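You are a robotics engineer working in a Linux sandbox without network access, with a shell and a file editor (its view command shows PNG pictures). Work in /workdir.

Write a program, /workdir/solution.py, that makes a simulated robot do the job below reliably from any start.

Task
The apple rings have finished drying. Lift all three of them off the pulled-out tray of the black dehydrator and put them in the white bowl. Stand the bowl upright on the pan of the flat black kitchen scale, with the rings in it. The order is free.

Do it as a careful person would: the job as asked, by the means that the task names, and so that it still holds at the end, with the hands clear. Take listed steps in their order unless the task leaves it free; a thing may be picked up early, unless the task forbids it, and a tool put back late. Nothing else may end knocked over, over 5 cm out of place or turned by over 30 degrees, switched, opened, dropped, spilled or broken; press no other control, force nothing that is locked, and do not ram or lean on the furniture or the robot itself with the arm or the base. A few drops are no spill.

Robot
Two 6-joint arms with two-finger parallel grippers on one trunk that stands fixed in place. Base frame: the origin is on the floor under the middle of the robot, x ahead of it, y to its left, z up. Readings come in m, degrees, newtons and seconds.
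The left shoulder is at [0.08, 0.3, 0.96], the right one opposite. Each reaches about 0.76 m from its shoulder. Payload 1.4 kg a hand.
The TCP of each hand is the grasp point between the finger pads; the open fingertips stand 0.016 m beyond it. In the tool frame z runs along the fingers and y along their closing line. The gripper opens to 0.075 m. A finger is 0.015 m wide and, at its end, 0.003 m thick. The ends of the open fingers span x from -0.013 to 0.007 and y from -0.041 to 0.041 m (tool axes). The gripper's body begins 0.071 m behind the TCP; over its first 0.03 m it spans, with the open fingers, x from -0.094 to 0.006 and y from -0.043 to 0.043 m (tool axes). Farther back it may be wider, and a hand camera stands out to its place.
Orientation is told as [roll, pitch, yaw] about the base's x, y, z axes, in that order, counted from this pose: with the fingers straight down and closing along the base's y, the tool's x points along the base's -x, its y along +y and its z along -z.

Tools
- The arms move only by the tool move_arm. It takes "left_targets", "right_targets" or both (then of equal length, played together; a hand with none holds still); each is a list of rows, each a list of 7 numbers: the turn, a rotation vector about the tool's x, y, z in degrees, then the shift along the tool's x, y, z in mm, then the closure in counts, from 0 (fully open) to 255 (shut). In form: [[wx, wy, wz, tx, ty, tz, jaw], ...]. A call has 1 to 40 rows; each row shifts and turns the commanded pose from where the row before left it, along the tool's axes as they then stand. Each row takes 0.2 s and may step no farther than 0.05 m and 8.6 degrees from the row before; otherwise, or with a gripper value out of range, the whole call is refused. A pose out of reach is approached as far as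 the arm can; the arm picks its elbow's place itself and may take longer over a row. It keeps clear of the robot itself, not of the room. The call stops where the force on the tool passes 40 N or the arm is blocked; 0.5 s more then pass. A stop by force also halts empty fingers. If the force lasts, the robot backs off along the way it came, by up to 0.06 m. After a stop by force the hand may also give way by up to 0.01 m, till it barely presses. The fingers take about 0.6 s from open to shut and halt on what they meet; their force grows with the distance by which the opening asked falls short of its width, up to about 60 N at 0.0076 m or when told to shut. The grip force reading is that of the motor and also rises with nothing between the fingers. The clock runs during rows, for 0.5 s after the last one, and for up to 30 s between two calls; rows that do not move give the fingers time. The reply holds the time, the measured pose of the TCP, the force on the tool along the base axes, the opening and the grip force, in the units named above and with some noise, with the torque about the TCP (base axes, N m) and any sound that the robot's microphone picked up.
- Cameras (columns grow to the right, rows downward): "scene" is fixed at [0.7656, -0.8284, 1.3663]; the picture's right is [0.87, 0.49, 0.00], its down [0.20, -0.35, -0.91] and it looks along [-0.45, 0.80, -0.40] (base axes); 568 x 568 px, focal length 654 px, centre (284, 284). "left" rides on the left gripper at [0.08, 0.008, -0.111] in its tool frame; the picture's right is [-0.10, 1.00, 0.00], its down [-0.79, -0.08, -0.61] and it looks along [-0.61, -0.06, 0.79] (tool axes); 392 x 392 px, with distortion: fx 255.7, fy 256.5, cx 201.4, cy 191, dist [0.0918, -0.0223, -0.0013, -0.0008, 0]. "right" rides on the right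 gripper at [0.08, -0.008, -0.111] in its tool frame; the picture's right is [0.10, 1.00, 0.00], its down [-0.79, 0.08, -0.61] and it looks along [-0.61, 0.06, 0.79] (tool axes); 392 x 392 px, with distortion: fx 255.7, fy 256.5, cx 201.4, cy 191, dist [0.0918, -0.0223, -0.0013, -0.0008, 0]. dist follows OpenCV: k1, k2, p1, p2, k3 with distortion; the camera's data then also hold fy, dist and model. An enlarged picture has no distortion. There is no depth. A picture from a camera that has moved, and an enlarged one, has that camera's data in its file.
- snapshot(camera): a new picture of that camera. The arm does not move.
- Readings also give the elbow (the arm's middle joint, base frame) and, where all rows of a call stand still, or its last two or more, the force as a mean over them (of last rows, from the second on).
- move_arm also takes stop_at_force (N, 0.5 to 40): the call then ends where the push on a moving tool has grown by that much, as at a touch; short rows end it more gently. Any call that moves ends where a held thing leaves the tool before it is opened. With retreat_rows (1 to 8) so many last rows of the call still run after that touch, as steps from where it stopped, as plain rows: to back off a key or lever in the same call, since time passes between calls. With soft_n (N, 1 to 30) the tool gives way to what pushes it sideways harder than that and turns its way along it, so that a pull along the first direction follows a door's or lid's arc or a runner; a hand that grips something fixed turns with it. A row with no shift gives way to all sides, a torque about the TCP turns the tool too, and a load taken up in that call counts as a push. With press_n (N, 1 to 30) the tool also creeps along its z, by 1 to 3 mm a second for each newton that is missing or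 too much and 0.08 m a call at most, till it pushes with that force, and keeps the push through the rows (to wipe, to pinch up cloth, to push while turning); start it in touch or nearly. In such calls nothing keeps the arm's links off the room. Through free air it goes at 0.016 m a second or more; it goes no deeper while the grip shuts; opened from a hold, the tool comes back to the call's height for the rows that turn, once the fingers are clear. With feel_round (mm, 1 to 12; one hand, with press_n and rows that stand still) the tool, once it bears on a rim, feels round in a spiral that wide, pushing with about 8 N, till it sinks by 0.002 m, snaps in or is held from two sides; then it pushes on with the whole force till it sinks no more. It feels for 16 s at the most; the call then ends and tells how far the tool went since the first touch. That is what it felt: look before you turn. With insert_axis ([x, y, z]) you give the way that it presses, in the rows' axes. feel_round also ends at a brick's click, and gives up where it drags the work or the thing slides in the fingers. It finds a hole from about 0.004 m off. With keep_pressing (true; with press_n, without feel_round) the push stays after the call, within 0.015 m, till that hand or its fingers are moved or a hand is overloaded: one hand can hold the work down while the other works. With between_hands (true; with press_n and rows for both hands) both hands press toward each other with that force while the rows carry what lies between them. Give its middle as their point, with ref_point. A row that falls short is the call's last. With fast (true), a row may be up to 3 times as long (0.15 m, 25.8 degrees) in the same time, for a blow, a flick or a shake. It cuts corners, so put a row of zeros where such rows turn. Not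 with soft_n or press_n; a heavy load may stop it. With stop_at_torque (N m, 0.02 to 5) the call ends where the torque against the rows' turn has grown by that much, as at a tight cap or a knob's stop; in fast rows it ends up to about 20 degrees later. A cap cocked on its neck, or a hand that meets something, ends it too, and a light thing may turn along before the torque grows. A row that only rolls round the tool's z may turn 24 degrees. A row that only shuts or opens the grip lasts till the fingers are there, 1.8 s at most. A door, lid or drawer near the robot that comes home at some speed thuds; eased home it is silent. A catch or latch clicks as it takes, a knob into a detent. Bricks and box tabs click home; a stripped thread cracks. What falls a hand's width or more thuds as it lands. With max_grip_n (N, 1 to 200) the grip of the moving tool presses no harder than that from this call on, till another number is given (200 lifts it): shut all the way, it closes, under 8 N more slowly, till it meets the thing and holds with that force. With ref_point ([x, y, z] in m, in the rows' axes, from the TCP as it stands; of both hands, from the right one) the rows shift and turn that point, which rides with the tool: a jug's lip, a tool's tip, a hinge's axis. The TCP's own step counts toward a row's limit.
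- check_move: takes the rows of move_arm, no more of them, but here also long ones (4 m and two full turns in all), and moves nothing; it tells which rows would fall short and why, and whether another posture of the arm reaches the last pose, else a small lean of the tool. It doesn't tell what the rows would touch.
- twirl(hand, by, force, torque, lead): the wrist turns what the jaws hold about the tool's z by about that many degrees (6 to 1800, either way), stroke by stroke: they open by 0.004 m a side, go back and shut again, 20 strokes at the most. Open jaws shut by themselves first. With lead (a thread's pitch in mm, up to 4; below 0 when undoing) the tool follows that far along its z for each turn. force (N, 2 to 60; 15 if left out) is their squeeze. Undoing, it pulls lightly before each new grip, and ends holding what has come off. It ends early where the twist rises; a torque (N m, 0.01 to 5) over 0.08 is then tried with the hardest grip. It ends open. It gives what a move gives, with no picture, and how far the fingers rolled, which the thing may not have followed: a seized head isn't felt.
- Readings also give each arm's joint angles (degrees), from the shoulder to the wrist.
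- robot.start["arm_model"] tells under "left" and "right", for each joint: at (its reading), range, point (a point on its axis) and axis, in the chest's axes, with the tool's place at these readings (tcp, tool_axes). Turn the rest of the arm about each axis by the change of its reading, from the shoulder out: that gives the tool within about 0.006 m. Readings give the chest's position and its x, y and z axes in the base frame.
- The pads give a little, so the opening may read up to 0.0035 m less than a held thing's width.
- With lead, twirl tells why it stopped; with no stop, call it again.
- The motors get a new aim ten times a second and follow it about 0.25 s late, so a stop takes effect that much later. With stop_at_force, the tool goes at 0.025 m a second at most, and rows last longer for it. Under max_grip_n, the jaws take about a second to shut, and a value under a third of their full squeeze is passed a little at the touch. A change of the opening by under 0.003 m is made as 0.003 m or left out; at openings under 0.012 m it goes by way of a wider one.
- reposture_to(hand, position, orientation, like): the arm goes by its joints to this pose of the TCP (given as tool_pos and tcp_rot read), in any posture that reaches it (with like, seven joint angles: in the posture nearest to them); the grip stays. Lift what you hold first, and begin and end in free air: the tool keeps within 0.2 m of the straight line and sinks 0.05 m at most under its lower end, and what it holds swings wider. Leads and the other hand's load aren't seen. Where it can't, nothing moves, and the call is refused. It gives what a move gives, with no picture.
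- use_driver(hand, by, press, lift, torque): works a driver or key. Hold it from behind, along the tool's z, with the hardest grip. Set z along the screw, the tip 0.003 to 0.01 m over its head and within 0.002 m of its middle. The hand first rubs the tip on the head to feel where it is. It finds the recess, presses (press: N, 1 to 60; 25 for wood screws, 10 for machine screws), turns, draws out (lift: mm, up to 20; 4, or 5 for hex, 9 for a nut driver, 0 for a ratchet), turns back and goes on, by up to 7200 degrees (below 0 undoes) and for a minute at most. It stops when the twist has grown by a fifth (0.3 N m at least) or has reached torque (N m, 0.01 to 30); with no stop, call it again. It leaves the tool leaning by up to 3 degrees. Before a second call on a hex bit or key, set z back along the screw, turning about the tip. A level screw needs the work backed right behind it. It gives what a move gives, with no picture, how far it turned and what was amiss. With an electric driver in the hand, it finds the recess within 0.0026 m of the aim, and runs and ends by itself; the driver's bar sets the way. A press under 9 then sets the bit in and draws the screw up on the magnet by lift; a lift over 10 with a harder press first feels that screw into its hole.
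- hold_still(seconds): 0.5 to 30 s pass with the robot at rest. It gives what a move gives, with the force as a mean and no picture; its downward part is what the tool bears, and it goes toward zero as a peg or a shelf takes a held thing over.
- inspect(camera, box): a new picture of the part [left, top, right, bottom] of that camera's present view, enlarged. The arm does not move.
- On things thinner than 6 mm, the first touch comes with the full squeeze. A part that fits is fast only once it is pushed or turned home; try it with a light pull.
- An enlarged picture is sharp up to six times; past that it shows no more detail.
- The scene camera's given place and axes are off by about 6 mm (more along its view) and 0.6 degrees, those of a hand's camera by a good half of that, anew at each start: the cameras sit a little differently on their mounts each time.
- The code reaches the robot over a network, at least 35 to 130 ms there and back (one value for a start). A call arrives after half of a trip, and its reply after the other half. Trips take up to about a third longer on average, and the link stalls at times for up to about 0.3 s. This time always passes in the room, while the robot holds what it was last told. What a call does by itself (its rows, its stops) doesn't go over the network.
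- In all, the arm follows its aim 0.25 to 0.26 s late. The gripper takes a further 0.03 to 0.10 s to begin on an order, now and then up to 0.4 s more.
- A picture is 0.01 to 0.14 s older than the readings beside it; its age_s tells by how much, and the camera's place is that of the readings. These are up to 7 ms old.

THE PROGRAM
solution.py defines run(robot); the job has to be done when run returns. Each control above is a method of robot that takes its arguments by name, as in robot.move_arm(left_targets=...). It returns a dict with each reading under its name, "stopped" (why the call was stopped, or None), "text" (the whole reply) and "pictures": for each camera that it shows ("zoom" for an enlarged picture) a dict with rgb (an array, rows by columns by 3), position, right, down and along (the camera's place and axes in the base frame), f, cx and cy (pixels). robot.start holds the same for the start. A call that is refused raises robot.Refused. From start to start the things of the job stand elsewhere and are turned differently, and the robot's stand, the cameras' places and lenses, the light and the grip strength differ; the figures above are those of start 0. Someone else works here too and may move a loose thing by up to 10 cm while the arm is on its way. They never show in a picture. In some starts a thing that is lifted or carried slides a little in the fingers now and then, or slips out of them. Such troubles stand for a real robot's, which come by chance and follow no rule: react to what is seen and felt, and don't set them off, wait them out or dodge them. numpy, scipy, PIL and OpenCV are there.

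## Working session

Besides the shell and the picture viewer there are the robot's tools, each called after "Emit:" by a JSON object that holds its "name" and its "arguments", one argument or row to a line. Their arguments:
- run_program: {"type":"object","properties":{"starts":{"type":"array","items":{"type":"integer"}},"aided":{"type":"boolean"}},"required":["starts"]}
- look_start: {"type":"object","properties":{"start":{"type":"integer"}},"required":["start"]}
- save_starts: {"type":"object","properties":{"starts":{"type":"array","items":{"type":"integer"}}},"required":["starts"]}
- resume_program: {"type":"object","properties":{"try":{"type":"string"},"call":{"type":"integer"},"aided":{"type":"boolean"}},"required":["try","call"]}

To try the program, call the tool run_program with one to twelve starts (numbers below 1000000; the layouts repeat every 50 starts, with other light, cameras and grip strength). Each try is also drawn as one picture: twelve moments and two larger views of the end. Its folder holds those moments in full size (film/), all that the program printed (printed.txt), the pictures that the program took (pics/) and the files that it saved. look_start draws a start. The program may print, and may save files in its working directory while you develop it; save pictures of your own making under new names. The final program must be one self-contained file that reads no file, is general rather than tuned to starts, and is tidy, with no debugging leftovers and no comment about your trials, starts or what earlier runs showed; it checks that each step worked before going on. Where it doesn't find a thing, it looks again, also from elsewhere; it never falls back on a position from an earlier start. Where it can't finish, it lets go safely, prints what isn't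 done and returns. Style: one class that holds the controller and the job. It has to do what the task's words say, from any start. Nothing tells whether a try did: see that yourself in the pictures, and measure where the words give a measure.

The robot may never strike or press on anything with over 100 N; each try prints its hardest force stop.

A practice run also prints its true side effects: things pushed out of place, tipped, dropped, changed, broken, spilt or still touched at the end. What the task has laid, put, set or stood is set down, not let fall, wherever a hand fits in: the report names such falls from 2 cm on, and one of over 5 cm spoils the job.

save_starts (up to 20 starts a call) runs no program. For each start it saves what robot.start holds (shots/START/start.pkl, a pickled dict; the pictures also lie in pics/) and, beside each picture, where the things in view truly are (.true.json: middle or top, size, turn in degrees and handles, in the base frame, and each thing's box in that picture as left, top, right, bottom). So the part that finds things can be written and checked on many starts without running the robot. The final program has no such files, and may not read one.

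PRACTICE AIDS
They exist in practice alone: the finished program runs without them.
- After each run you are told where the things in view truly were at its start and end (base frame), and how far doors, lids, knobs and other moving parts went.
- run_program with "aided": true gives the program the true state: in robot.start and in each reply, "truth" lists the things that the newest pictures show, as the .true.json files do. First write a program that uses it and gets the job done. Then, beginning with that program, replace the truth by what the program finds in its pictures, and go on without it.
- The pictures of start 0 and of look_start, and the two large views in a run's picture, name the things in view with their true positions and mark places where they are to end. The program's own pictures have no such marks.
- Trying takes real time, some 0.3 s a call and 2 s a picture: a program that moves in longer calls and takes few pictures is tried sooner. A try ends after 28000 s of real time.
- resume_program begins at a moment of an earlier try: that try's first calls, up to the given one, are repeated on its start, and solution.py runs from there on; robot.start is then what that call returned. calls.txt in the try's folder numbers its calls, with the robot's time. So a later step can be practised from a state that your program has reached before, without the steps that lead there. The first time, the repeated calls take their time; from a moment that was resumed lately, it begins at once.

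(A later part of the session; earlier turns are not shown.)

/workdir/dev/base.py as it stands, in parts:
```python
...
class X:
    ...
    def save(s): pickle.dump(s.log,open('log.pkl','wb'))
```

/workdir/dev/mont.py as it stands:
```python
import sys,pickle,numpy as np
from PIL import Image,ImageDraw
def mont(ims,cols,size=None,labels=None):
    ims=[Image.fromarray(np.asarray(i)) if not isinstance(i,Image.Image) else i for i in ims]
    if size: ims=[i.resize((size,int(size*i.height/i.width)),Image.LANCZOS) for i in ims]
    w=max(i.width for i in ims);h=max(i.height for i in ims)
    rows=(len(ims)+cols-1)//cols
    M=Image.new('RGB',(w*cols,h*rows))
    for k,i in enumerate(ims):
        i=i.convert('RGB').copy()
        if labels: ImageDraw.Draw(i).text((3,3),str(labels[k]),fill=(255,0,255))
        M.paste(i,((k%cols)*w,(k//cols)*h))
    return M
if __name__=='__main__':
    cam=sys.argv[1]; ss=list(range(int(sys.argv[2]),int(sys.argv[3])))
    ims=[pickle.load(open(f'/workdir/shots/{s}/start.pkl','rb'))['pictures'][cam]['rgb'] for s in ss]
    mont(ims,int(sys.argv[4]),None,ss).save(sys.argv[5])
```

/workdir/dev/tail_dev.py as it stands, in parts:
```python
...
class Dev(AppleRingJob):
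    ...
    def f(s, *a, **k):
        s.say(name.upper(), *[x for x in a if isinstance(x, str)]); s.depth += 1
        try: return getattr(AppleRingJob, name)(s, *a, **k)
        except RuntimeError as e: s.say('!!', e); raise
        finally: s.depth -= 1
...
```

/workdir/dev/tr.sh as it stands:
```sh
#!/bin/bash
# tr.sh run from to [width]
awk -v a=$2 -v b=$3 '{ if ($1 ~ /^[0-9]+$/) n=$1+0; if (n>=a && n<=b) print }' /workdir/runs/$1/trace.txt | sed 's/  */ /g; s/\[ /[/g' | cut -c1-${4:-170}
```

```bash
cd /workdir; cat runs/026_start278/printed.txt | head -40; echo ------; cat runs/026_start275/printed.txt | head -40; ls runs/026_start275; cat dev/slip.sh; cat dev/vw.py
```

```text
Trying again, as the left hand cannot reach into the bowl.
Trying again, as the bowl does not sit well in the fingers.
Trying again, as the left arm stopped: stopped in row 10 (left hand): the held thing left the tool; the commanded pose is now the measured one.
Trying again, as the left arm stopped: stopped in row 1 (left hand): the held thing left the tool; the commanded pose is now the measured one.
Trying again, as the left arm stopped: stopped in row 9 (left hand): the held thing left the tool; the commanded pose is now the measured one.
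Not sure: no ring lies about, but only 1 were seen to go into the bowl.
calls 296 pics 97 t 523.8 cal [True, True]
------
Trying again, as the left arm stopped: stopped in row 11 (left hand): the held thing left the tool; the commanded pose is now the measured one.
Trying again, as the ring is not between the fingers.
Trying again, as the ring is not between the fingers.
Trying again, as the fingers did not come down round the ring.
Trying again, as the fingers did not come down round the ring.
Trying again, as the fingers did not come down round the ring.
Trying again, as the fingers did not come down round the ring.
Not done: 1 of the rings could not be put in the bowl.
calls 285 pics 70 t 474.3 cal [True, True]
calls.txt
film
film.png
log.pkl
pics
printed.txt
solution.py
trace.txt
#!/bin/bash
# slip.sh run before after
for n in $(grep '!!' /workdir/runs/$1/trace.txt | awk '{print $1}' | uniq); do /workdir/dev/tr.sh $1 $((n-${2:-3})) $((n+${3:-9})) ${4:-150} | grep -v '!!.*stopped\|CLEAR_H\|grip . 75' | sed 's/TEXT.*sound/SOUND/'; echo ---; done
import sys,pickle,glob; sys.path.insert(0,'/workdir/dev')
import numpy as np,cv2
from types import SimpleNamespace
from mont import mont
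import final
np.set_printoptions(precision=1,suppress=True,linewidth=190)
_st=pickle.load(open('/workdir/shots/0/start.pkl','rb')); J=final.AppleRingJob(SimpleNamespace(start=_st))
def finds(run): return pickle.load(open(f'/workdir/runs/{run}/log.pkl','rb'))['finds']
def view(f):
    v=SimpleNamespace(**f['view']); v.rgb=v.rgb.astype(np.float32); v.edges={}; v.free=v.free.copy(); return v
def draw(v,model,poses,gamma=.8):
    im=np.ascontiguousarray((255*(v.rgb/255)**gamma).astype(np.uint8))
    cs,_=cv2.findContours(np.uint8(v.free==0),cv2.RETR_LIST,cv2.CHAIN_APPROX_NONE); cv2.drawContours(im,cs,-1,(60,60,255),1)
    for pose in poses:
        px,n,sg,sh=J._segments(v,model,pose[None],3); h=J._match(v,model,pose[None],2.0,3)[0][0]
        for p,hh,s in zip(px[0],h,sh[0]):
            if s: cv2.circle(im,tuple(np.round(p).astype(int).tolist()),1,(0,200,0) if hh>.4 else (255,0,0),-1)
    return im
def show(items,cols=5,size=330,out='/workdir/dev/a.png'):
    ims=[];lab=[]
    for run,ns in items:
        seen=set()
        for f in finds(run):
            if f['n'] in ns and f['n'] not in seen:
                seen.add(f['n']); v=view(f); m=getattr(J.models,f['model'],None)
                ims.append(draw(v,m,[p for p,s in f['fits']])); lab.append(f"{run} {f['n']} {f['model']}")
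    mont(ims,cols,size,lab).save(out)
if __name__=='__main__':
    show([(a.split(':')[0],[int(x) for x in a.split(':')[1].split(',')]) for a in sys.argv[1:]])
```

```bash
cd /workdir/dev; ./slip.sh 026_start278 10 6 200
```

```text
36 t58 go r [408.6 -113.4 1090.2] tilt25 n1 err [1.1 -2.1 5.5] 1.2deg trail [-0.8 1.8 -0.6] w75.1
37 t58 FIND r bowl [466. -88.3 917.4] s0.94 tilt[0.2 -1.2] e[-2. 10.7 6.4];
38 t61 go r [299.9 -299.9 1055. ] tilt15 n1 err [4. 1.6 -0.3] 0.6deg trail [-4.8 0.2 -0.3] w75.1
39 t63 go l [403.9 -42.5 1074. ] tilt40 n1 err [-4.8 5.8 -2.8] 0.4deg trail [1.7 -5.2 1.3] w75.1
40 t63 FIND l bowl [472.5 -94.9 909. ] s0.87 tilt[-0.2 -0.6] e[4.5 4.1 -2. ];
40 t63 _HOVER_OVER_BOWL left
41 t63 FIND s bowl [469.9 -95.4 902. ] s0.82 tilt[0. -1.3] e[1.9 3.6 -9. ];
44 t68 go l [467.1 -64. 1009.7] tilt36 n3 err [0.5 -0. 2.7] 0.2deg trail [1.2 0.3 2.7] w75.1
45 t68 FIND l bowl [549.5 -152. 910.8] s0.62 tilt[0.3 0.8] e[4.5 5. 0.8];
45 t68 !! the left hand cannot reach into the bowl
46 t70 go l [467.6 -64. 1035. ] tilt36 n1 err [-5. 4.4 7. ] 0.8deg trail [1.8 -0.2 -4.3] w75.1
47 t72 go l [299.9 300.1 1055. ] tilt15 n1 err [6.2 -0.3 -4. ] 0.4deg trail [-4.4 0.1 -0.3] w75.1
47 t72 _BRING_BOWL
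48 t75 go l [457.9 19.3 1078.4] tilt35 n1 err [-7.1 3.1 -0.7] 0.4deg trail [2.7 -2.9 0.4] w75.1
49 t75 FIND l bowl [551.7 -154.9 905.7] s0.87 tilt[-0.6 -0.2] e[6.7 2.1 -4.3];
49 t75 ROOM 0.12800000000000009 [-0.035, -0.035, -0.035, -0.035, -0.035] [[0.545, -0.157, 0.944]]
50 t77 go l [299.9 300.1 1055. ] tilt15 n1 err [3.7 -1.4 1.1] 0.5deg trail [-1. -1.5 -0.7] w75.1
51 t79 go r [423. -314. 1087.8] tilt20 n1 err [-4.3 3.2 1.2] 0.8deg trail [0. -2.7 -0.9] w75.1
---
52 t79 FIND r scale [534.1 -332.3 929.6] s0.81 tilt[1. -0.] e[4.1 -2.3 1.6];
53 t85 go r [486. -159.9 1078. ] tilt30 n1 err [-2.4 -2.4 -1.7] 1.2deg trail [2.4 -0.3 0.8] w75.1
54 t85 FIND r bowl [547.9 -153.3 919.3] s0.93 tilt[-0.9 1. ] e[2.9 3.7 9.3];
54 t85 _CARRY_BOWL
55 t88 grip r 45 -> w44.9 F0.1
56 t91 go r [466.2 -175. 1035. ] tilt20 n1 err [2.1 0.6 -4.2] 1.2deg trail [-0. -1.2 4.1] w44.9
57 t91 FIND r bowl [545.6 -152.9 920.6] s0.93 tilt[-0.2 0. ] e[0.6 4.1 10.6];
58 t93 go r [477.4 -173.3 976.4] tilt20 n1 err [-1.6 -0.8 2.3] 0.5deg trail [1.6 -0.4 1.8] w44.9
59 t95 grip r 0 -> w9.9 F54.1
60 t95 HELD s0.53 foot [-2.1 62.5 67.3] tilt [-11.7 -0.8] ([0.538, -0.158, 0.951], 13)
61 t97 go r [478.1 -173.5 995.7] tilt7 n1 err [0.9 -1.5 -2.9] 0.9deg trail [8.6 3.8 12.6] w9.9
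62 t97 !! the bowl does not sit well in the fingers
62 t97 !! the bowl does not sit well in the fingers
66 t106 grip r 35 -> w34.8 F0.0
67 t107 go r [478.7 -174.5 1035. ] tilt18 n1 err [1.8 1.3 -3.2] 0.8deg trail [-0.6 -2. 4. ] w34.8
---
114 t173 go l [536. 146.9 940.8] tilt38 n2 err [0.3 -0.6 1.2] 0.4deg trail [-0.5 0.7 -8.2] w75.1
116 t175 grip l 0 -> w58.3 F5.7
119 t178 go l [536. 146.9 968.8] tilt38 n3 err [0.1 0.1 0.1] 0.3deg trail [2.2 -1.6 9. ] w58.6
119 t178 _PUT_RING left
120 t179 go l [536.1 79.8 975.2] tilt40 n1 err [1.1 -2.8 9. ] 1.2deg trail [1.1 1.2 -0. ] w58.6
121 t179 FIND s bowl [466. -107.2 903.6] s0.77 tilt[0.2 -0.1] e[3. -1.2 -6.4];
121 t179 SHIFT 0.1 at [76.5 176.2 59.8] [[0.463, -0.106, 0.944]]
122 t181 go l [537.2 77. 1015.2] tilt41 n1 err [-0.4 0.9 1.4] 0.2deg trail [1.5 0.3 -1.4] w58.6
 TEXT time: 183.9 | left_tool_pos: [0.4659, -0.0919, 0.9718] | left_tcp_rot: [-1.4, -35.8, -43.7] | left_wrist_force: [-7.3, 6.8, -4.1] | left_wrist_torque: [-0.08, -0.07, -0.09] | left_grip_width: 0.
124 t186 grip l 64 -> w63.8 F0.1
126 t188 go l [466.2 -91.5 1035. ] tilt35 n2 err [-16.7 16.3 2.6] 0.1deg trail [-1.6 0.7 3.9] w63.8
128 t192 go l [299.9 300.1 1055. ] tilt15 n1 err [0.7 2.6 5. ] 0.8deg trail [-2.9 -2.1 -0.6] w74.8
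128 t192 _PICK_RING left
129 t194 go l [468.5 85.5 1048.2] tilt30 n1 err [-5.2 0.5 -1.5] 0.6deg trail [2.4 -2.6 0.9] w74.8
---
166 t232 go l [536.5 250.7 939.4] tilt38 n6 err [0.6 0.4 1.4] 0.3deg trail [-8.4 -2.7 -10.4] w75.1
168 t235 grip l 0 -> w58.6 F5.1
171 t237 go l [536.5 250.7 967.4] tilt38 n3 err [-1. -0.9 1. ] 0.4deg trail [2.9 0.4 9.6] w57.7
171 t237 _PUT_RING left
 TEXT time: 239.3 | left_tool_pos: [0.5378, 0.2375, 0.973] | left_tcp_rot: [-1.7, -39.7, -19.5] | left_wrist_force: [3.1, 0.3, 1.2] | left_wrist_torque: [-0.05, 0.04, -0.03] | left_grip_width: 0.0296 
172 t239 go l [535.5 79.8 975.2] tilt40 n1 err [2.3 157.7 -2.2] 4.5deg trail [0. 0. 0.] w29.6
173 t241 grip l 55 -> w54.8 F0.2
174 t242 go l [537.9 238. 1035. ] tilt39 n1 err [-0.7 -0.4 2.3] 0.4deg trail [0.6 -0.1 -2.3] w54.8
176 t246 go l [299.9 300.1 1055. ] tilt15 n1 err [3. -3.3 -2.1] 0.7deg trail [-2.3 2.6 -0.8] w74.8
176 t246 _LOOK_FOR_RINGS
177 t246 FIND s ring [538.9 269.8 914.3] s0.95 tilt[-0.1 -1.5] e[-1.1 20.8 -19.7];
178 t248 go l [490.6 265. 1058.7] tilt25 n1 err [-3.9 0.8 0.4] 0.7deg trail [1.6 1.8 -1.2] w74.8
---
187 t255 FIND l ring [543.2 247.4 929.1] s0.96 tilt[0.4 -0.5] e[3.2 -1.6 -4.9];
189 t257 go l [537.1 249.4 940.1] tilt38 n2 err [0.1 -0.8 0.6] 0.3deg trail [-1.1 -0.2 -7.5] w74.8
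191 t259 grip l 0 -> w59.4 F2.9
193 t262 go l [537.1 249.4 968.1] tilt38 n2 err [1.1 -0.5 -0.5] 0.3deg trail [1.7 -0.8 8.7] w59.4
193 t262 _PUT_RING left
194 t263 go l [538.2 79.8 975.2] tilt40 n1 err [-0.4 -1.2 10.6] 1.5deg trail [2.1 0.4 -1.9] w59.4
195 t263 FIND s bowl [466.3 -106.9 903.6] s0.78 tilt[0.1 -0. ] e[3.3 -0.9 -6.4];
195 t263 SHIFT 0.3 at [77.2 177.9 61.4] [[0.463, -0.106, 0.944]]
196 t265 go l [537.8 78.6 1015.2] tilt41 n1 err [0. -0.4 0.1] 0.1deg trail [2.1 0.8 -2. ] w59.4
 TEXT time: 267.2 | left_tool_pos: [0.4674, -0.07, 1.0137] | left_tcp_rot: [-1.6, -35.3, -42.8] | left_wrist_force: [-5.0, 4.5, -3.9] | left_wrist_torque: [-0.02, 0.03, -0.1] | left_grip_width: 0.0487
198 t269 grip l 74 -> w73.7 F0.1
199 t270 go l [467.6 -69.6 1035. ] tilt34 n1 err [-6.8 7. -4.7] 0.4deg trail [-2.3 0.7 4.6] w73.7
201 t274 go l [299.9 300.1 1055. ] tilt15 n1 err [-1.3 4. 6.3] 0.9deg trail [-1.1 -3.6 -1.7] w73.7
201 t274 _LOOK_FOR_RINGS
202 t274 FIND s ring ('true', [0.464, -0.107, 0.921], 0) ('true', [0.467, -0.105, 0.933], 0) ('true', [0.468, -0.106, 0.927], 0)
203 t280 go l [466.3 101.9 1058.7] tilt25 n1 err [-1.3 -0.6 0.3] 0.9deg trail [0.2 -3. -2. ] w73.7
---
```

```bash
cd /workdir/dev; n=$(grep '!!' /workdir/runs/026_start275/trace.txt | head -1 | awk '{print $1}'); ./tr.sh 026_start275 $((n-22)) $((n+60)) 220
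```

```text
25 t34 FIND l ring [587.4 197.3 931.1] s0.97 tilt[1.4 0.3] e[-2.6 2.3 -2.9]; [656.5 98.2 926.5] s0.97 tilt[0.2 -0.4] e[3.5 2.2 -9.5];
26 t36 go l [569.8 115.1 1035. ] tilt38 n1 err [0.8 -0.3 -0.8] 0.1deg trail [-0.7 -0.5 -4. ] w75.0
28 t38 go l [648.7 100.9 1035. ] tilt45 n2 err [-27.1 9.6 -3.4] 0.3deg trail [2.5 0.5 -4.7] w75.0
30 t40 go l [648.7 100.9 986.8] tilt45 n2 err [-0.2 0.6 -0.5] 0.5deg trail [1.4 0.1 -3. ] w75.0
31 t40 FIND l ring [655.4 97.7 932.1] s0.95 tilt[-0.4 0.5] e[2.4 1.7 -3.9];
33 t42 go l [647. 101.1 964. ] tilt45 n2 err [2. -0.2 1.5] 0.3deg trail [0.4 -0.8 12.7] w75.0
34 t42 FIND l ring [657.2 97.8 931. ] s0.96 tilt[0.5 0. ] e[4.2 1.8 -5. ]; [714.4 55.1 903.5] s0.61 tilt[-7.5 -2.6] e[61.4 -40.9 -32.5];
34 t42 FIND l bowl ('true', [0.487, -0.104, 0.944], 0)
39 t50 go l [649.5 100.7 941. ] tilt45 n5 err [0.1 -0.5 0. ] 0.0deg trail [-0.9 0.1 -9. ] w75.0
41 t52 grip l 0 -> w58.5 F4.5
43 t54 go l [649.5 100.7 969. ] tilt45 n2 err [-0.8 -0.3 -1.4] 0.5deg trail [0.8 0.4 -0.3] w58.5
43 t54 _PUT_RING left
44 t54 FIND s bowl [477.7 -97.6 922.3] s0.75 tilt[1. -1.1] e[-9.3 6.4 12.3];
44 t54 SHIFT 0.3 at [166.1 197.4 44.1] [[0.487, -0.104, 0.944]]
46 t56 go l [648.7 100.4 1014.3] tilt45 n2 err [-19.5 7.9 1. ] 0.2deg trail [-0.8 0.3 8. ] w58.5
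 TEXT time: 60.0 | left_tool_pos: [0.4856, -0.0639, 1.0155] | left_tcp_rot: [-0.2, -39.7, -42.5] | left_wrist_force: [1.0, -2.2, 0.4] | left_wrist_torque: [0.01, 0.01, 0.03] | left_grip_width: 0.0328 | left_gripper_force
47 t60 !! the left arm stopped: stopped in row 11 (left hand): the held thing left the tool; the commanded pose is now the measured one
47 t60 _CLEAR_HANDS
48 t61 grip l 58 -> w57.7 F0.1
49 t62 go l [485.4 -64.3 1035. ] tilt39 n1 err [-0.5 0.9 5.1] 0.6deg trail [0.7 -0.5 -5. ] w57.7
50 t64 grip l 75 -> w74.8 F0.0
51 t66 go l [300.1 299.9 1055. ] tilt15 n1 err [4.7 1.6 -4.7] 0.9deg trail [-3.6 -1.4 -0.3] w74.8
51 t66 grip r 75 -> w75.0 F0.0
51 t66 _PICK_RING left
51 t66 grip l 75 -> w74.8 F0.2
52 t68 go l [517.7 204.5 1050.1] tilt30 n1 err [-8.4 0.3 2.5] 0.6deg trail [4.8 -1.7 -2.8] w74.8
53 t68 FIND l ring [583. 302.5 931. ] s0.97 tilt[1.4 0.7] e[-7. 2.5 -3. ]; [586.9 198.2 926.9] s0.97 tilt[0.3 1.1] e[-3.1 3.2 -7.1]; ('true', [0.537, -0.023, 0.925], 157)
53 t68 FIND l bowl ('true', [0.487, -0.104, 0.944], 0)
53 t68 FIND l bowl ('true', [0.487, -0.104, 0.944], 0)
54 t74 go l [581.3 203. 1035. ] tilt38 n1 err [-1.2 -2.6 0.7] 0.4deg trail [6. 1. -3.5] w74.8
56 t76 go l [581.3 203. 988.1] tilt38 n2 err [-0.3 -0.3 0.9] 0.2deg trail [0.5 2.9 4.6] w74.8
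57 t76 FIND l ring [591.2 198.1 928.3] s0.97 tilt[0.1 -0.1] e[1.2 3.1 -5.7]; ('true', [0.537, -0.023, 0.925], 157)
59 t78 go l [585. 200.3 961.2] tilt38 n2 err [-1.3 0.2 -1.3] 0.3deg trail [0.6 0.9 -4.8] w74.8
60 t78 FIND l ring [591.1 195.6 927.7] s0.97 tilt[0.7 -0.7] e[1.1 0.6 -6.3]; ('true', [0.537, -0.023, 0.925], 157)
63 t82 go l [585.2 197.5 938.8] tilt38 n3 err [1. 0.1 1.2] 0.5deg trail [-2. -0.6 -9.9] w74.8
65 t84 grip l 0 -> w57.4 F7.3
67 t86 go l [585.2 197.5 966.8] tilt38 n2 err [-0.3 -0. 0.1] 0.5deg trail [1.4 -1.8 0.1] w57.4
67 t86 _PUT_RING left
68 t88 go l [584.9 83. 974.3] tilt40 n1 err [1.3 -2.2 2.9] 1.2deg trail [0.1 0.4 -2.7] w57.4
69 t88 FIND s bowl [476. -94.9 920.7] s0.74 tilt[1.2 -1.5] e[-11. 9.1 10.7];
69 t88 SHIFT 0.1 at [102.5 177.6 53.2] [[0.487, -0.104, 0.944]]
70 t89 go l [586.2 80.8 1014.3] tilt41 n1 err [-1. 1. 0.3] 0.2deg trail [1.1 -0.6 -3. ] w57.4
72 t92 FIND s bowl [476.7 -96.3 921.7] s0.61 tilt[1.5 -1.4] e[-10.3 7.7 11.7];
72 t92 SHIFT 0.2 at [5.3 -0. 37.3] [[0.487, -0.104, 0.944]]
78 t98 go l [491. -100.3 946.9] tilt38 n6 err [-0.2 -0.9 3.1] 0.5deg trail [-0.8 -0. 6.3] w57.4
79 t100 grip l 65 -> w65.5 F0.1
80 t102 go l [452.6 -64.7 1025.9] tilt38 n1 err [0.7 -0.9 -1.3] 0.4deg trail [-1.8 0.3 8.3] w65.5
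81 t104 grip l 75 -> w75.0 F0.1
81 t104 _PICK_RING left
81 t104 grip l 75 -> w75.0 F0.1
82 t106 go l [519.1 295.6 1051.6] tilt30 n1 err [-3.3 -1.8 9.1] 1.2deg trail [1. 1.7 -1.3] w75.0
83 t106 FIND l ring [588.7 304.5 927.9] s0.97 tilt[-0.9 1. ] e[-1.3 4.5 -6.1]; ('true', [0.537, -0.023, 0.925], 157)
83 t106 FIND l bowl ('true', [0.487, -0.104, 0.944], 0)
84 t110 go l [580.2 309.1 1035. ] tilt38 n1 err [-3. -0.7 1.9] 0.3deg trail [4. 2.4 -3.2] w75.0
86 t112 go l [580.2 309.1 987.8] tilt38 n2 err [0.6 -0.1 -3.8] 0.4deg trail [-0.5 1.7 5.9] w75.0
87 t112 FIND l ring [590.9 301.3 928.3] s0.97 tilt[0.3 -0.4] e[0.9 1.3 -5.7]; ('true', [0.537, -0.023, 0.925], 157)
90 t115 go l [584.9 303.2 961.3] tilt38 n3 err [-0.4 -0.6 3.2] 0.4deg trail [4.1 -0.1 -4. ] w75.0
91 t115 FIND l ring [591.4 297.7 928.6] s0.95 tilt[0.5 -0.5] e[1.4 -2.3 -5.4]; ('true', [0.537, -0.023, 0.925], 157)
97 t121 go l [585.4 299.7 939.6] tilt38 n6 err [1.8 1.1 0. ] 0.5deg trail [-14. -1.5 -9. ] w75.0
99 t123 grip l 0 -> w58.5 F4.2
101 t126 go l [585.4 299.7 967.6] tilt38 n2 err [-0.7 -0.9 2.6] 0.4deg trail [2.6 0.9 4.1] w58.5
101 t126 _PUT_RING left
102 t128 go l [584.7 83. 974.3] tilt40 n1 err [0.6 0.4 7.6] 1.2deg trail [2. 0.4 -3.4] w58.5
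103 t128 FIND s bowl [476.2 -95.2 920.8] s0.74 tilt[1.1 -1.4] e[-10.8 8.8 10.8];
103 t128 SHIFT 0.2 at [101.8 180.4 58. ] [[0.487, -0.104, 0.944]]
104 t129 go l [585.3 83.4 1014.3] tilt41 n1 err [-0.2 -0.1 -0.6] 0.1deg trail [2.2 0.5 -2.8] w58.5
106 t132 FIND s bowl [476.6 -96.1 921.4] s0.59 tilt[1.5 -1.3] e[-10.4 7.9 11.4];
106 t132 SHIFT 0.2 at [7.4 -0.2 39.2] [[0.487, -0.104, 0.944]]
107 t134 go l [491. -100.3 950.9] tilt38 n1 err [-0.7 1. -2.7] 0.4deg trail [-0.1 -0.4 -3.9] w58.5
```

```bash
cd /workdir; cat > dev/slips2.py <<'E'
import sys,glob,re,pickle,numpy as np
np.set_printoptions(precision=0,suppress=True,linewidth=200)
for d in sorted(sum([glob.glob(f'/workdir/runs/{r}_*') for r in sys.argv[1:]],[])):
    try: L=open(d+'/trace.txt').read().split('\n')
    except: continue
    last=None; bowl=None; gt=None
    for i,l in enumerate(L):
        m=re.search(r"SHIFT.*\[\[(.*?)\]\]",l)
        if m: bowl=np.array(eval(m.group(1)))
        m=re.match(r"(\d+) t(\d+) .*grip l 0 -> w([\d.]+) F([\d.]+)",l)
        if m: gt=(int(m.group(2)),float(m.group(3)),float(m.group(4)))
        if 'TEXT' in l and 'left_tool_pos' in l:
            nxt=' '.join(L[i+1:i+4]); r=re.search(r'stopped in row (\d+) \((\w+) hand\): the held',nxt)
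            if not r or r.group(2)!='left': continue
            p=np.array(eval(re.search(r'left_tool_pos: (\[.*?\])',l).group(1))); t=float(re.search(r'time: ([\d.]+)',l).group(1))
            w=re.search(r'left_grip_width: ([\d.]+)',l).group(1)
            prev=L[i-1].split()
            print(d.split('/')[-1],'row',r.group(1),'dt %.0f'%(t-gt[0]),'w0',gt[1],'F',gt[2],'w',w,'rel',None if bowl is None else (p-bowl+[0,0,.034])*1000,'after',' '.join(prev[2:4]))
E
python3 dev/slips2.py 024 025 026
```

```text
024_start129 row 8 dt 11 w0 58.2 F 4.6 w 0.0319 rel [ 4. 38. 94.] after go l
024_start238 row 3 dt 5 w0 58.4 F 6.1 w 0.0304 rel [ 64. 184. 108.] after SHIFT 1.3
024_start238 row 9 dt 9 w0 59.2 F 3.5 w 0.0488 rel [ 5. 14. 67.] after go l
024_start239 row 3 dt 6 w0 58.1 F 4.9 w 0.0308 rel [ 67. 173. 125.] after SHIFT 0.2
024_start239 row 3 dt 4 w0 58.1 F 5.3 w 0.0445 rel [ 62. 174. 124.] after SHIFT 0.2
024_start250 row 9 dt 9 w0 58.2 F 5.9 w 0.0354 rel [ 2.  7. 71.] after go l
025_start255 row 4 dt 4 w0 58.2 F 5.5 w 0.0488 rel [ 71. 182.  82.] after _PUT_RING left
025_start264 row 8 dt 6 w0 58.3 F 5.5 w 0.0276 rel [ 77. 200.  85.] after _PUT_RING left
025_start264 row 4 dt 4 w0 58.3 F 5.5 w 0.0286 rel [ 76. 178.  83.] after _PUT_RING left
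025_start267 row 1 dt 10 w0 58.4 F 5.7 w 0.0423 rel [ 4. 15. 51.] after SHIFT 0.4
026_start269 row 4 dt 5 w0 58.5 F 4.3 w 0.0433 rel None after _PUT_RING left
026_start272 row 1 dt 12 w0 58.6 F 5.9 w 0.0217 rel [ 3. 10. 51.] after SHIFT 0.5
026_start273 row 3 dt 2 w0 59.6 F 2.0 w 0.0429 rel None after grip l
026_start274 row 1 dt 10 w0 57.7 F 7.9 w 0.0299 rel [ 5. 10. 57.] after SHIFT 0.3
026_start275 row 11 dt 8 w0 58.5 F 4.5 w 0.0328 rel [ -1.  40. 106.] after go l
026_start278 row 10 dt 9 w0 58.3 F 5.7 w 0.0386 rel [ 3. 14. 62.] after go l
026_start278 row 1 dt 4 w0 58.6 F 5.1 w 0.0296 rel [ 75. 344.  63.] after _PUT_RING left
026_start278 row 9 dt 8 w0 59.4 F 2.9 w 0.0487 rel [  4.  36. 104.] after go l
```

```bash
cd /workdir/dev; ./tr.sh 026_start275 108 290 200 | grep -v 'go . .*tilt15\|grip . 75\|CLEAR_H' | cut -c1-190 | head -90
```

```text
108 t136 grip l 66 -> w66.6 F0.1
110 t138 go l [452.6 -64.7 1029.9] tilt38 n2 err [-1.2 0.2 1.6] 0.2deg trail [-1.4 2.7 9.2] w66.6
111 t140 _LOOK_FOR_RINGS
112 t140 FIND s ring ('true', [0.488, -0.104, 0.921], 0) ('true', [0.491, -0.105, 0.927], 0) ('true', [0.537, -0.024, 0.925], 158)
113 t147 go l [460.6 103.5 1053.5] tilt25 n1 err [0.5 0.1 0.7] 0.3deg trail [-1.8 2.8 6.5] w74.5
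114 t147 FIND l ring ('true', [0.488, -0.104, 0.921], 0) ('true', [0.491, -0.105, 0.927], 0) ('true', [0.537, -0.024, 0.925], 158)
115 t155 go l [506. 291.2 1053.5] tilt25 n1 err [-2. 0.9 9.5] 1.0deg trail [0.2 1.9 -3. ] w74.5
116 t155 FIND l ring ('true', [0.488, -0.104, 0.921], 0) ('true', [0.491, -0.105, 0.927], 0) ('true', [0.537, -0.024, 0.925], 158)
117 t163 go l [352. -37.3 1053.5] tilt25 n1 err [-0.4 1.3 0. ] 0.6deg trail [0.6 0.6 -3. ] w74.5
118 t163 FIND l ring ('true', [0.488, -0.104, 0.921], 0) ('true', [0.491, -0.105, 0.927], 0) ('true', [0.537, -0.024, 0.925], 158)
119 t170 go l [482.1 444.2 1053.5] tilt25 n1 err [-0.5 -2.2 -0.8] 0.6deg trail [1.1 2.8 -2.2] w74.5
120 t170 FIND l ring ('true', [0.488, -0.104, 0.921], 0) ('true', [0.491, -0.105, 0.927], 0) ('true', [0.537, -0.024, 0.925], 158)
122 t177 FIND l ring [537.1 -14.8 917.4] s0.92 tilt[-0.5 -22.3] e[0.1 9.2 -10.6]; ('true', [0.537, -0.024, 0.925], 158)
122 t177 _WEIGH_BOWL
124 t184 FIND s scale [580.6 -281.6 943.1] s0.89 tilt[1.5 1. ] e[0.6 -1.6 15.1];
125 t191 go r [446.1 -278.2 1078.7] tilt25 n1 err [-2. -2.1 0.4] 0.1deg trail [1.7 4.5 0.1] w75.0
126 t191 FIND r scale [584. -283.9 926.2] s0.77 tilt[0.8 0.3] e[4. -3.9 -1.8];
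127 t198 go r [433.2 -117.4 1082.6] tilt25 n1 err [1.2 2.9 0.5] 0.9deg trail [0.5 1.5 -0.3] w75.0
128 t198 FIND r bowl [488.7 -103.3 914.6] s0.86 tilt[-0.5 -0.6] e[1.7 0.7 4.6];
128 t198 _CARRY_BOWL
129 t200 grip r 45 -> w45.1 F0.1
130 t203 go r [411.9 -139.5 1035. ] tilt20 n1 err [1.5 -1.1 -4.3] 0.9deg trail [-1. 2.9 3.9] w45.1
131 t204 go r [411.9 -139.5 1022.9] tilt20 n1 err [0.3 0.2 -0.7] 0.5deg trail [-1.2 2.7 4.6] w45.1
132 t204 FIND r bowl [491.3 -109.6 915.6] s0.88 tilt[0.1 0.8] e[4.3 -5.6 5.6];
136 t209 go r [426.8 -137. 972.2] tilt20 n4 err [1.8 -0.4 0.7] 0.3deg trail [1. 3.5 3.4] w45.1
137 t210 grip r 0 -> w9.8 F50.3
138 t210 HELD s0.60 foot [2.3 59.8 70.8] tilt [-6.2 -6.6] ([0.487, -0.109, 0.948], 7)
140 t214 go r [425.7 -136. 1007.1] tilt11 n2 err [0.4 -0.5 -1.6] 0.7deg trail [10. 10.1 16. ] w9.8
141 t214 HELD s0.61 foot [0.1 57.9 70.5] tilt [0.9 2.6] ([0.488, -0.109, 0.974], 3)
143 t216 go r [425.9 -135.3 1005.3] tilt12 n2 err [0.6 0.7 0.6] 0.2deg trail [8. 7.3 21.7] w9.8
145 t220 go r [531. -284.2 1004. ] tilt14 n2 err [-0.8 1.1 0.6] 0.8deg trail [12.5 4.6 17.2] w9.8
146 t220 HELD s0.52 foot [6.8 61.4 68.6] tilt [-4.9 -5.8] ([0.599, -0.278, 0.98], 2)
146 t220 beneath [604.1 -287.2 936.7] s0.71
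150 t226 grip r 38 -> w37.8 F0.0
154 t233 go r [523.3 -280.9 1093.2] tilt35 n1 err [0.8 -0.2 1.8] 0.8deg trail [-2.3 4. 4. ] w74.8
155 t233 FIND r bowl [606.9 -293.3 934. ] s0.85 tilt[-1.4 1.6] e[4.9 -6.3 6. ];
156 t236 go r [451.7 -281.7 1087.5] tilt25 n1 err [2.6 1.9 0.7] 0.5deg trail [-4.9 2.2 3.3] w74.8
157 t236 FIND r scale [579.4 -287.4 935.7] s0.75 tilt[-0.6 3. ] e[-0.6 -7.4 7.7];
157 t236 SHOWS True
157 t236 SHOWS True
157 t236 _LOOK_FOR_RINGS
159 t242 FIND s ring [529.8 -22.6 941.2] s0.93 tilt[2.1 -25.8] e[-7.2 1.4 13.2]; ('true', [0.537, -0.024, 0.925], 158)
160 t250 go l [463.2 12.5 1042.2] tilt35 n1 err [-1. 6.6 2.2] 0.6deg trail [-0.1 -3.3 -1.9] w74.5
161 t250 FIND l ring [535.6 -16.3 924.8] s0.98 tilt[-0.8 -22.3] e[-1.4 7.7 -3.2]; ('true', [0.537, -0.024, 0.925], 158)
161 t250 FIND l bowl ('true', [0.602, -0.287, 0.962], 0)
162 t260 _PICK_RING right
163 t262 go r [471.1 -45.3 1047.5] tilt30 n1 err [-3.7 -5. 2.6] 1.0deg trail [1.6 4.5 -2.5] w74.8
164 t262 FIND r ring [526.4 -22.7 936.7] s0.97 tilt[-0.5 -21.3] e[-10.6 1.3 8.7]; ('true', [0.537, -0.024, 0.925], 158)
164 t262 FIND r bowl ('true', [0.602, -0.287, 0.962], 0)
165 t271 go r [525.3 -46.8 1035. ] tilt39 n1 err [-19. -9.5 -2.3] 0.7deg trail [-0.4 2.4 -0.2] w74.8
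166 t273 go r [525.3 -46.8 994.1] tilt39 n1 err [-1.4 -1.3 1.7] 0.2deg trail [1. 3.7 -1.9] w74.8
167 t273 FIND r ring [530.1 -30.1 938.3] s0.94 tilt[2.5 -21.6] e[-6.9 -6.1 10.3]; ('true', [0.537, -0.024, 0.925], 158)
167 t273 FIND r bowl ('true', [0.602, -0.287, 0.962], 0)
168 t282 go r [531.1 -44.8 969.2] tilt43 n1 err [1.7 1.6 1.4] 0.4deg trail [-0.7 2.2 -3.3] w74.8
169 t282 FIND r ring [532.9 -30.5 936.3] s0.97 tilt[2.6 -23.2] e[-4.1 -6.5 8.3]; ('true', [0.537, -0.024, 0.925], 158)
169 t282 FIND r bowl ('true', [0.602, -0.287, 0.962], 0)
175 t294 go r [533. -36.8 946.9] tilt43 n6 err [0. -0.1 3.7] 0.3deg trail [-0.4 3.7 -1.1] w74.8
177 t300 grip r 0 -> w0.0 F14.0
177 t300 !! the ring is not between the fingers
179 t305 grip r 25 -> w24.9 F0.0
181 t308 go r [533.5 -36.7 1035. ] tilt43 n2 err [-38.5 -23.3 1.8] 0.4deg trail [-1.2 2.2 10.4] w24.9
183 t312 _PICK_RING right
184 t314 go r [467.8 -58.2 1059. ] tilt30 n1 err [-1.8 -4. 2.2] 0.9deg trail [-0.1 4.3 -1.4] w74.8
185 t314 FIND r ring [513.9 -28.1 928.2] s0.98 tilt[2.2 -0.7] e[-12.1 1.9 12.2]; ('true', [0.526, -0.03, 0.913], 180)
185 t314 FIND r bowl ('true', [0.602, -0.287, 0.962], 0)
186 t317 go r [513.3 -33.1 1035. ] tilt38 n1 err [-3.1 2.1 -1.4] 0.8deg trail [3. 2.2 -0. ] w74.8
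188 t319 go r [513.3 -33.1 989.6] tilt38 n2 err [0.7 -0.1 3.7] 0.7deg trail [-1.2 1.9 8.6] w74.8
189 t319 FIND r ring [521.1 -29.5 926.6] s0.97 tilt[0.2 -0.6] e[-4.9 0.5 10.6]; ('true', [0.526, -0.03, 0.913], 180)
189 t319 FIND r bowl ('true', [0.602, -0.287, 0.962], 0)
190 t323 go r [515.6 -33.6 958.5] tilt38 n1 err [-1.3 -0. 2.7] 0.7deg trail [0.1 1.9 5.9] w74.8
191 t323 FIND r ring [521.8 -31.4 924.7] s0.97 tilt[-0.2 -0.7] e[-4.2 -1.4 8.7]; ('true', [0.526, -0.03, 0.913], 180)
191 t323 FIND r bowl ('true', [0.602, -0.287, 0.962], 0)
194 t330 go r [515.9 -35.3 934.5] tilt38 n3 err [0.4 -0.2 0.2] 0.3deg trail [1.4 3.3 -1.3] w74.8
196 t336 grip r 0 -> w0.0 F10.3
196 t336 !! the ring is not between the fingers
198 t341 grip r 25 -> w24.9 F0.2
199 t343 go r [518.7 -34.6 1035. ] tilt39 n1 err [-2.7 -0.7 -2. ] 0.4deg trail [1.7 3.1 -0.5] w24.9
201 t347 _PICK_RING right
202 t349 go r [456.8 -60.1 1047.4] tilt30 n1 err [-9.4 -1.1 1.2] 0.4deg trail [3.2 4.5 -0.3] w74.8
203 t349 FIND r ring [543.5 -19.6 928.2] s0.79 tilt[-0.1 1. ] e[-7.5 -3.6 12.2]; ('true', [0.551, -0.016, 0.913], 180)
203 t349 FIND r bowl ('true', [0.602, -0.287, 0.962], 0)
204 t352 go r [537.4 -20.9 1035. ] tilt38 n1 err [-0.1 0.3 1.5] 0.5deg trail [0.7 2.6 -1.8] w74.8
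206 t354 go r [537.4 -20.9 988.5] tilt38 n2 err [-0.4 1.1 -0.2] 0.2deg trail [1.5 0.7 10.5] w74.8
207 t354 FIND r ring [546.5 -15.8 927.5] s0.77 tilt[0. -0.5] e[-4.5 0.2 11.5]; ('true', [0.551, -0.016, 0.913], 180)
207 t354 FIND r bowl ('true', [0.602, -0.287, 0.962], 0)
208 t360 go r [540.8 -19.7 959.3] tilt38 n1 err [1.4 -2.3 0.5] 0.2deg trail [0.1 3. 10. ] w74.8
209 t360 FIND r ring [547.1 -17.3 925.4] s0.83 tilt[0.1 -0.1] e[-3.9 -1.3 9.4]; ('true', [0.551, -0.016, 0.913], 180)
209 t360 FIND r bowl ('true', [0.602, -0.287, 0.962], 0)
215 t370 go r [541.4 -20.7 935.2] tilt38 n6 err [1.2 1.7 17.6] 0.3deg trail [-7.4 -6.1 -26.6] w74.8
216 t370 !! the fingers did not come down round the ring
```

```bash
cd /workdir/dev; ls ../runs/026_start275/pics | sed -n 38,62p | tr '\n' ' '; python3 - <<'E'
import sys; sys.path.insert(0,'/workdir/dev')
from mont import mont
import glob, numpy as np
from PIL import Image
fs=[f for f in sorted(glob.glob('/workdir/runs/026_start275/pics/*.png')) if 'right' in f]
print([f.split('/')[-1] for f in fs])
E
sed -n 165,200p ../runs/026_start275/calls.txt | cut -c1-150
```

```text
068_left.png 071_left.json 071_left.png 076_left.json 076_left.png 082_scene.json 082_scene.png 085_scene.json 085_scene.png 098_left.json 098_left.png 103_left.json 103_left.png 107_left.json 107_left.png 115_left.json 115_left.png 121_scene.json 121_scene.png 124_scene.json 124_scene.png 131_scene.json 131_scene.png 133_left.json 133_left.png ['000_right.png', '005_right.png', '148_right.png', '151_right.png', '155_right.png', '162_right.png', '165_right.png', '171_right.png', '181_right.png', '183_right.png', '191_right.png', '194_right.png', '197_right.png', '204_right.png', '214_right.png', '219_right.png', '221_right.png', '225_right.png', '234_right.png', '238_right.png',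 '241_right.png', '248_right.png', '254_right.png', '258_right.png', '260_right.png', '268_right.png', '273_right.png', '276_right.png', '279_right.png', '286_right.png', '292_right.png', '302_right.png', '305_right.png', '308_right.png', '319_right.png', '321_right.png']
165 271.4 s move_arm
166 272.6 s move_arm
167 272.6 s snapshot
168 281.7 s move_arm
169 281.7 s snapshot
170 290.0 s move_arm
171 291.0 s move_arm
172 291.7 s move_arm
173 292.5 s move_arm
174 293.3 s move_arm
175 294.0 s move_arm
176 294.1 s snapshot
177 299.9 s move_arm
178 303.4 s move_arm
179 304.8 s move_arm
180 306.9 s move_arm
181 307.7 s move_arm
182 309.4 s move_arm
183 311.9 s move_arm
184 314.1 s move_arm
185 314.2 s snapshot
186 317.3 s move_arm
187 318.3 s move_arm
188 319.1 s move_arm
189 319.1 s snapshot
190 323.4 s move_arm
191 323.4 s snapshot
192 328.8 s move_arm
193 329.6 s move_arm
194 330.3 s move_arm
195 330.4 s snapshot
196 336.4 s move_arm
197 339.9 s move_arm
198 341.3 s move_arm
199 342.9 s move_arm
200 344.2 s move_arm
```

```bash
cd /workdir/dev; python3 - <<'E'
import sys; sys.path.insert(0,'/workdir/dev')
from mont import mont
import glob, numpy as np
from PIL import Image
ns=['194','197','204','214','219','221','225','234','238','241','248','268']
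ims=[np.array(Image.open(f'/workdir/runs/026_start275/pics/{n}_right.png').convert('RGB')) for n in ns]
mont(ims,4,392,ns).save('a.png')
E
```

```text
(no output)
```

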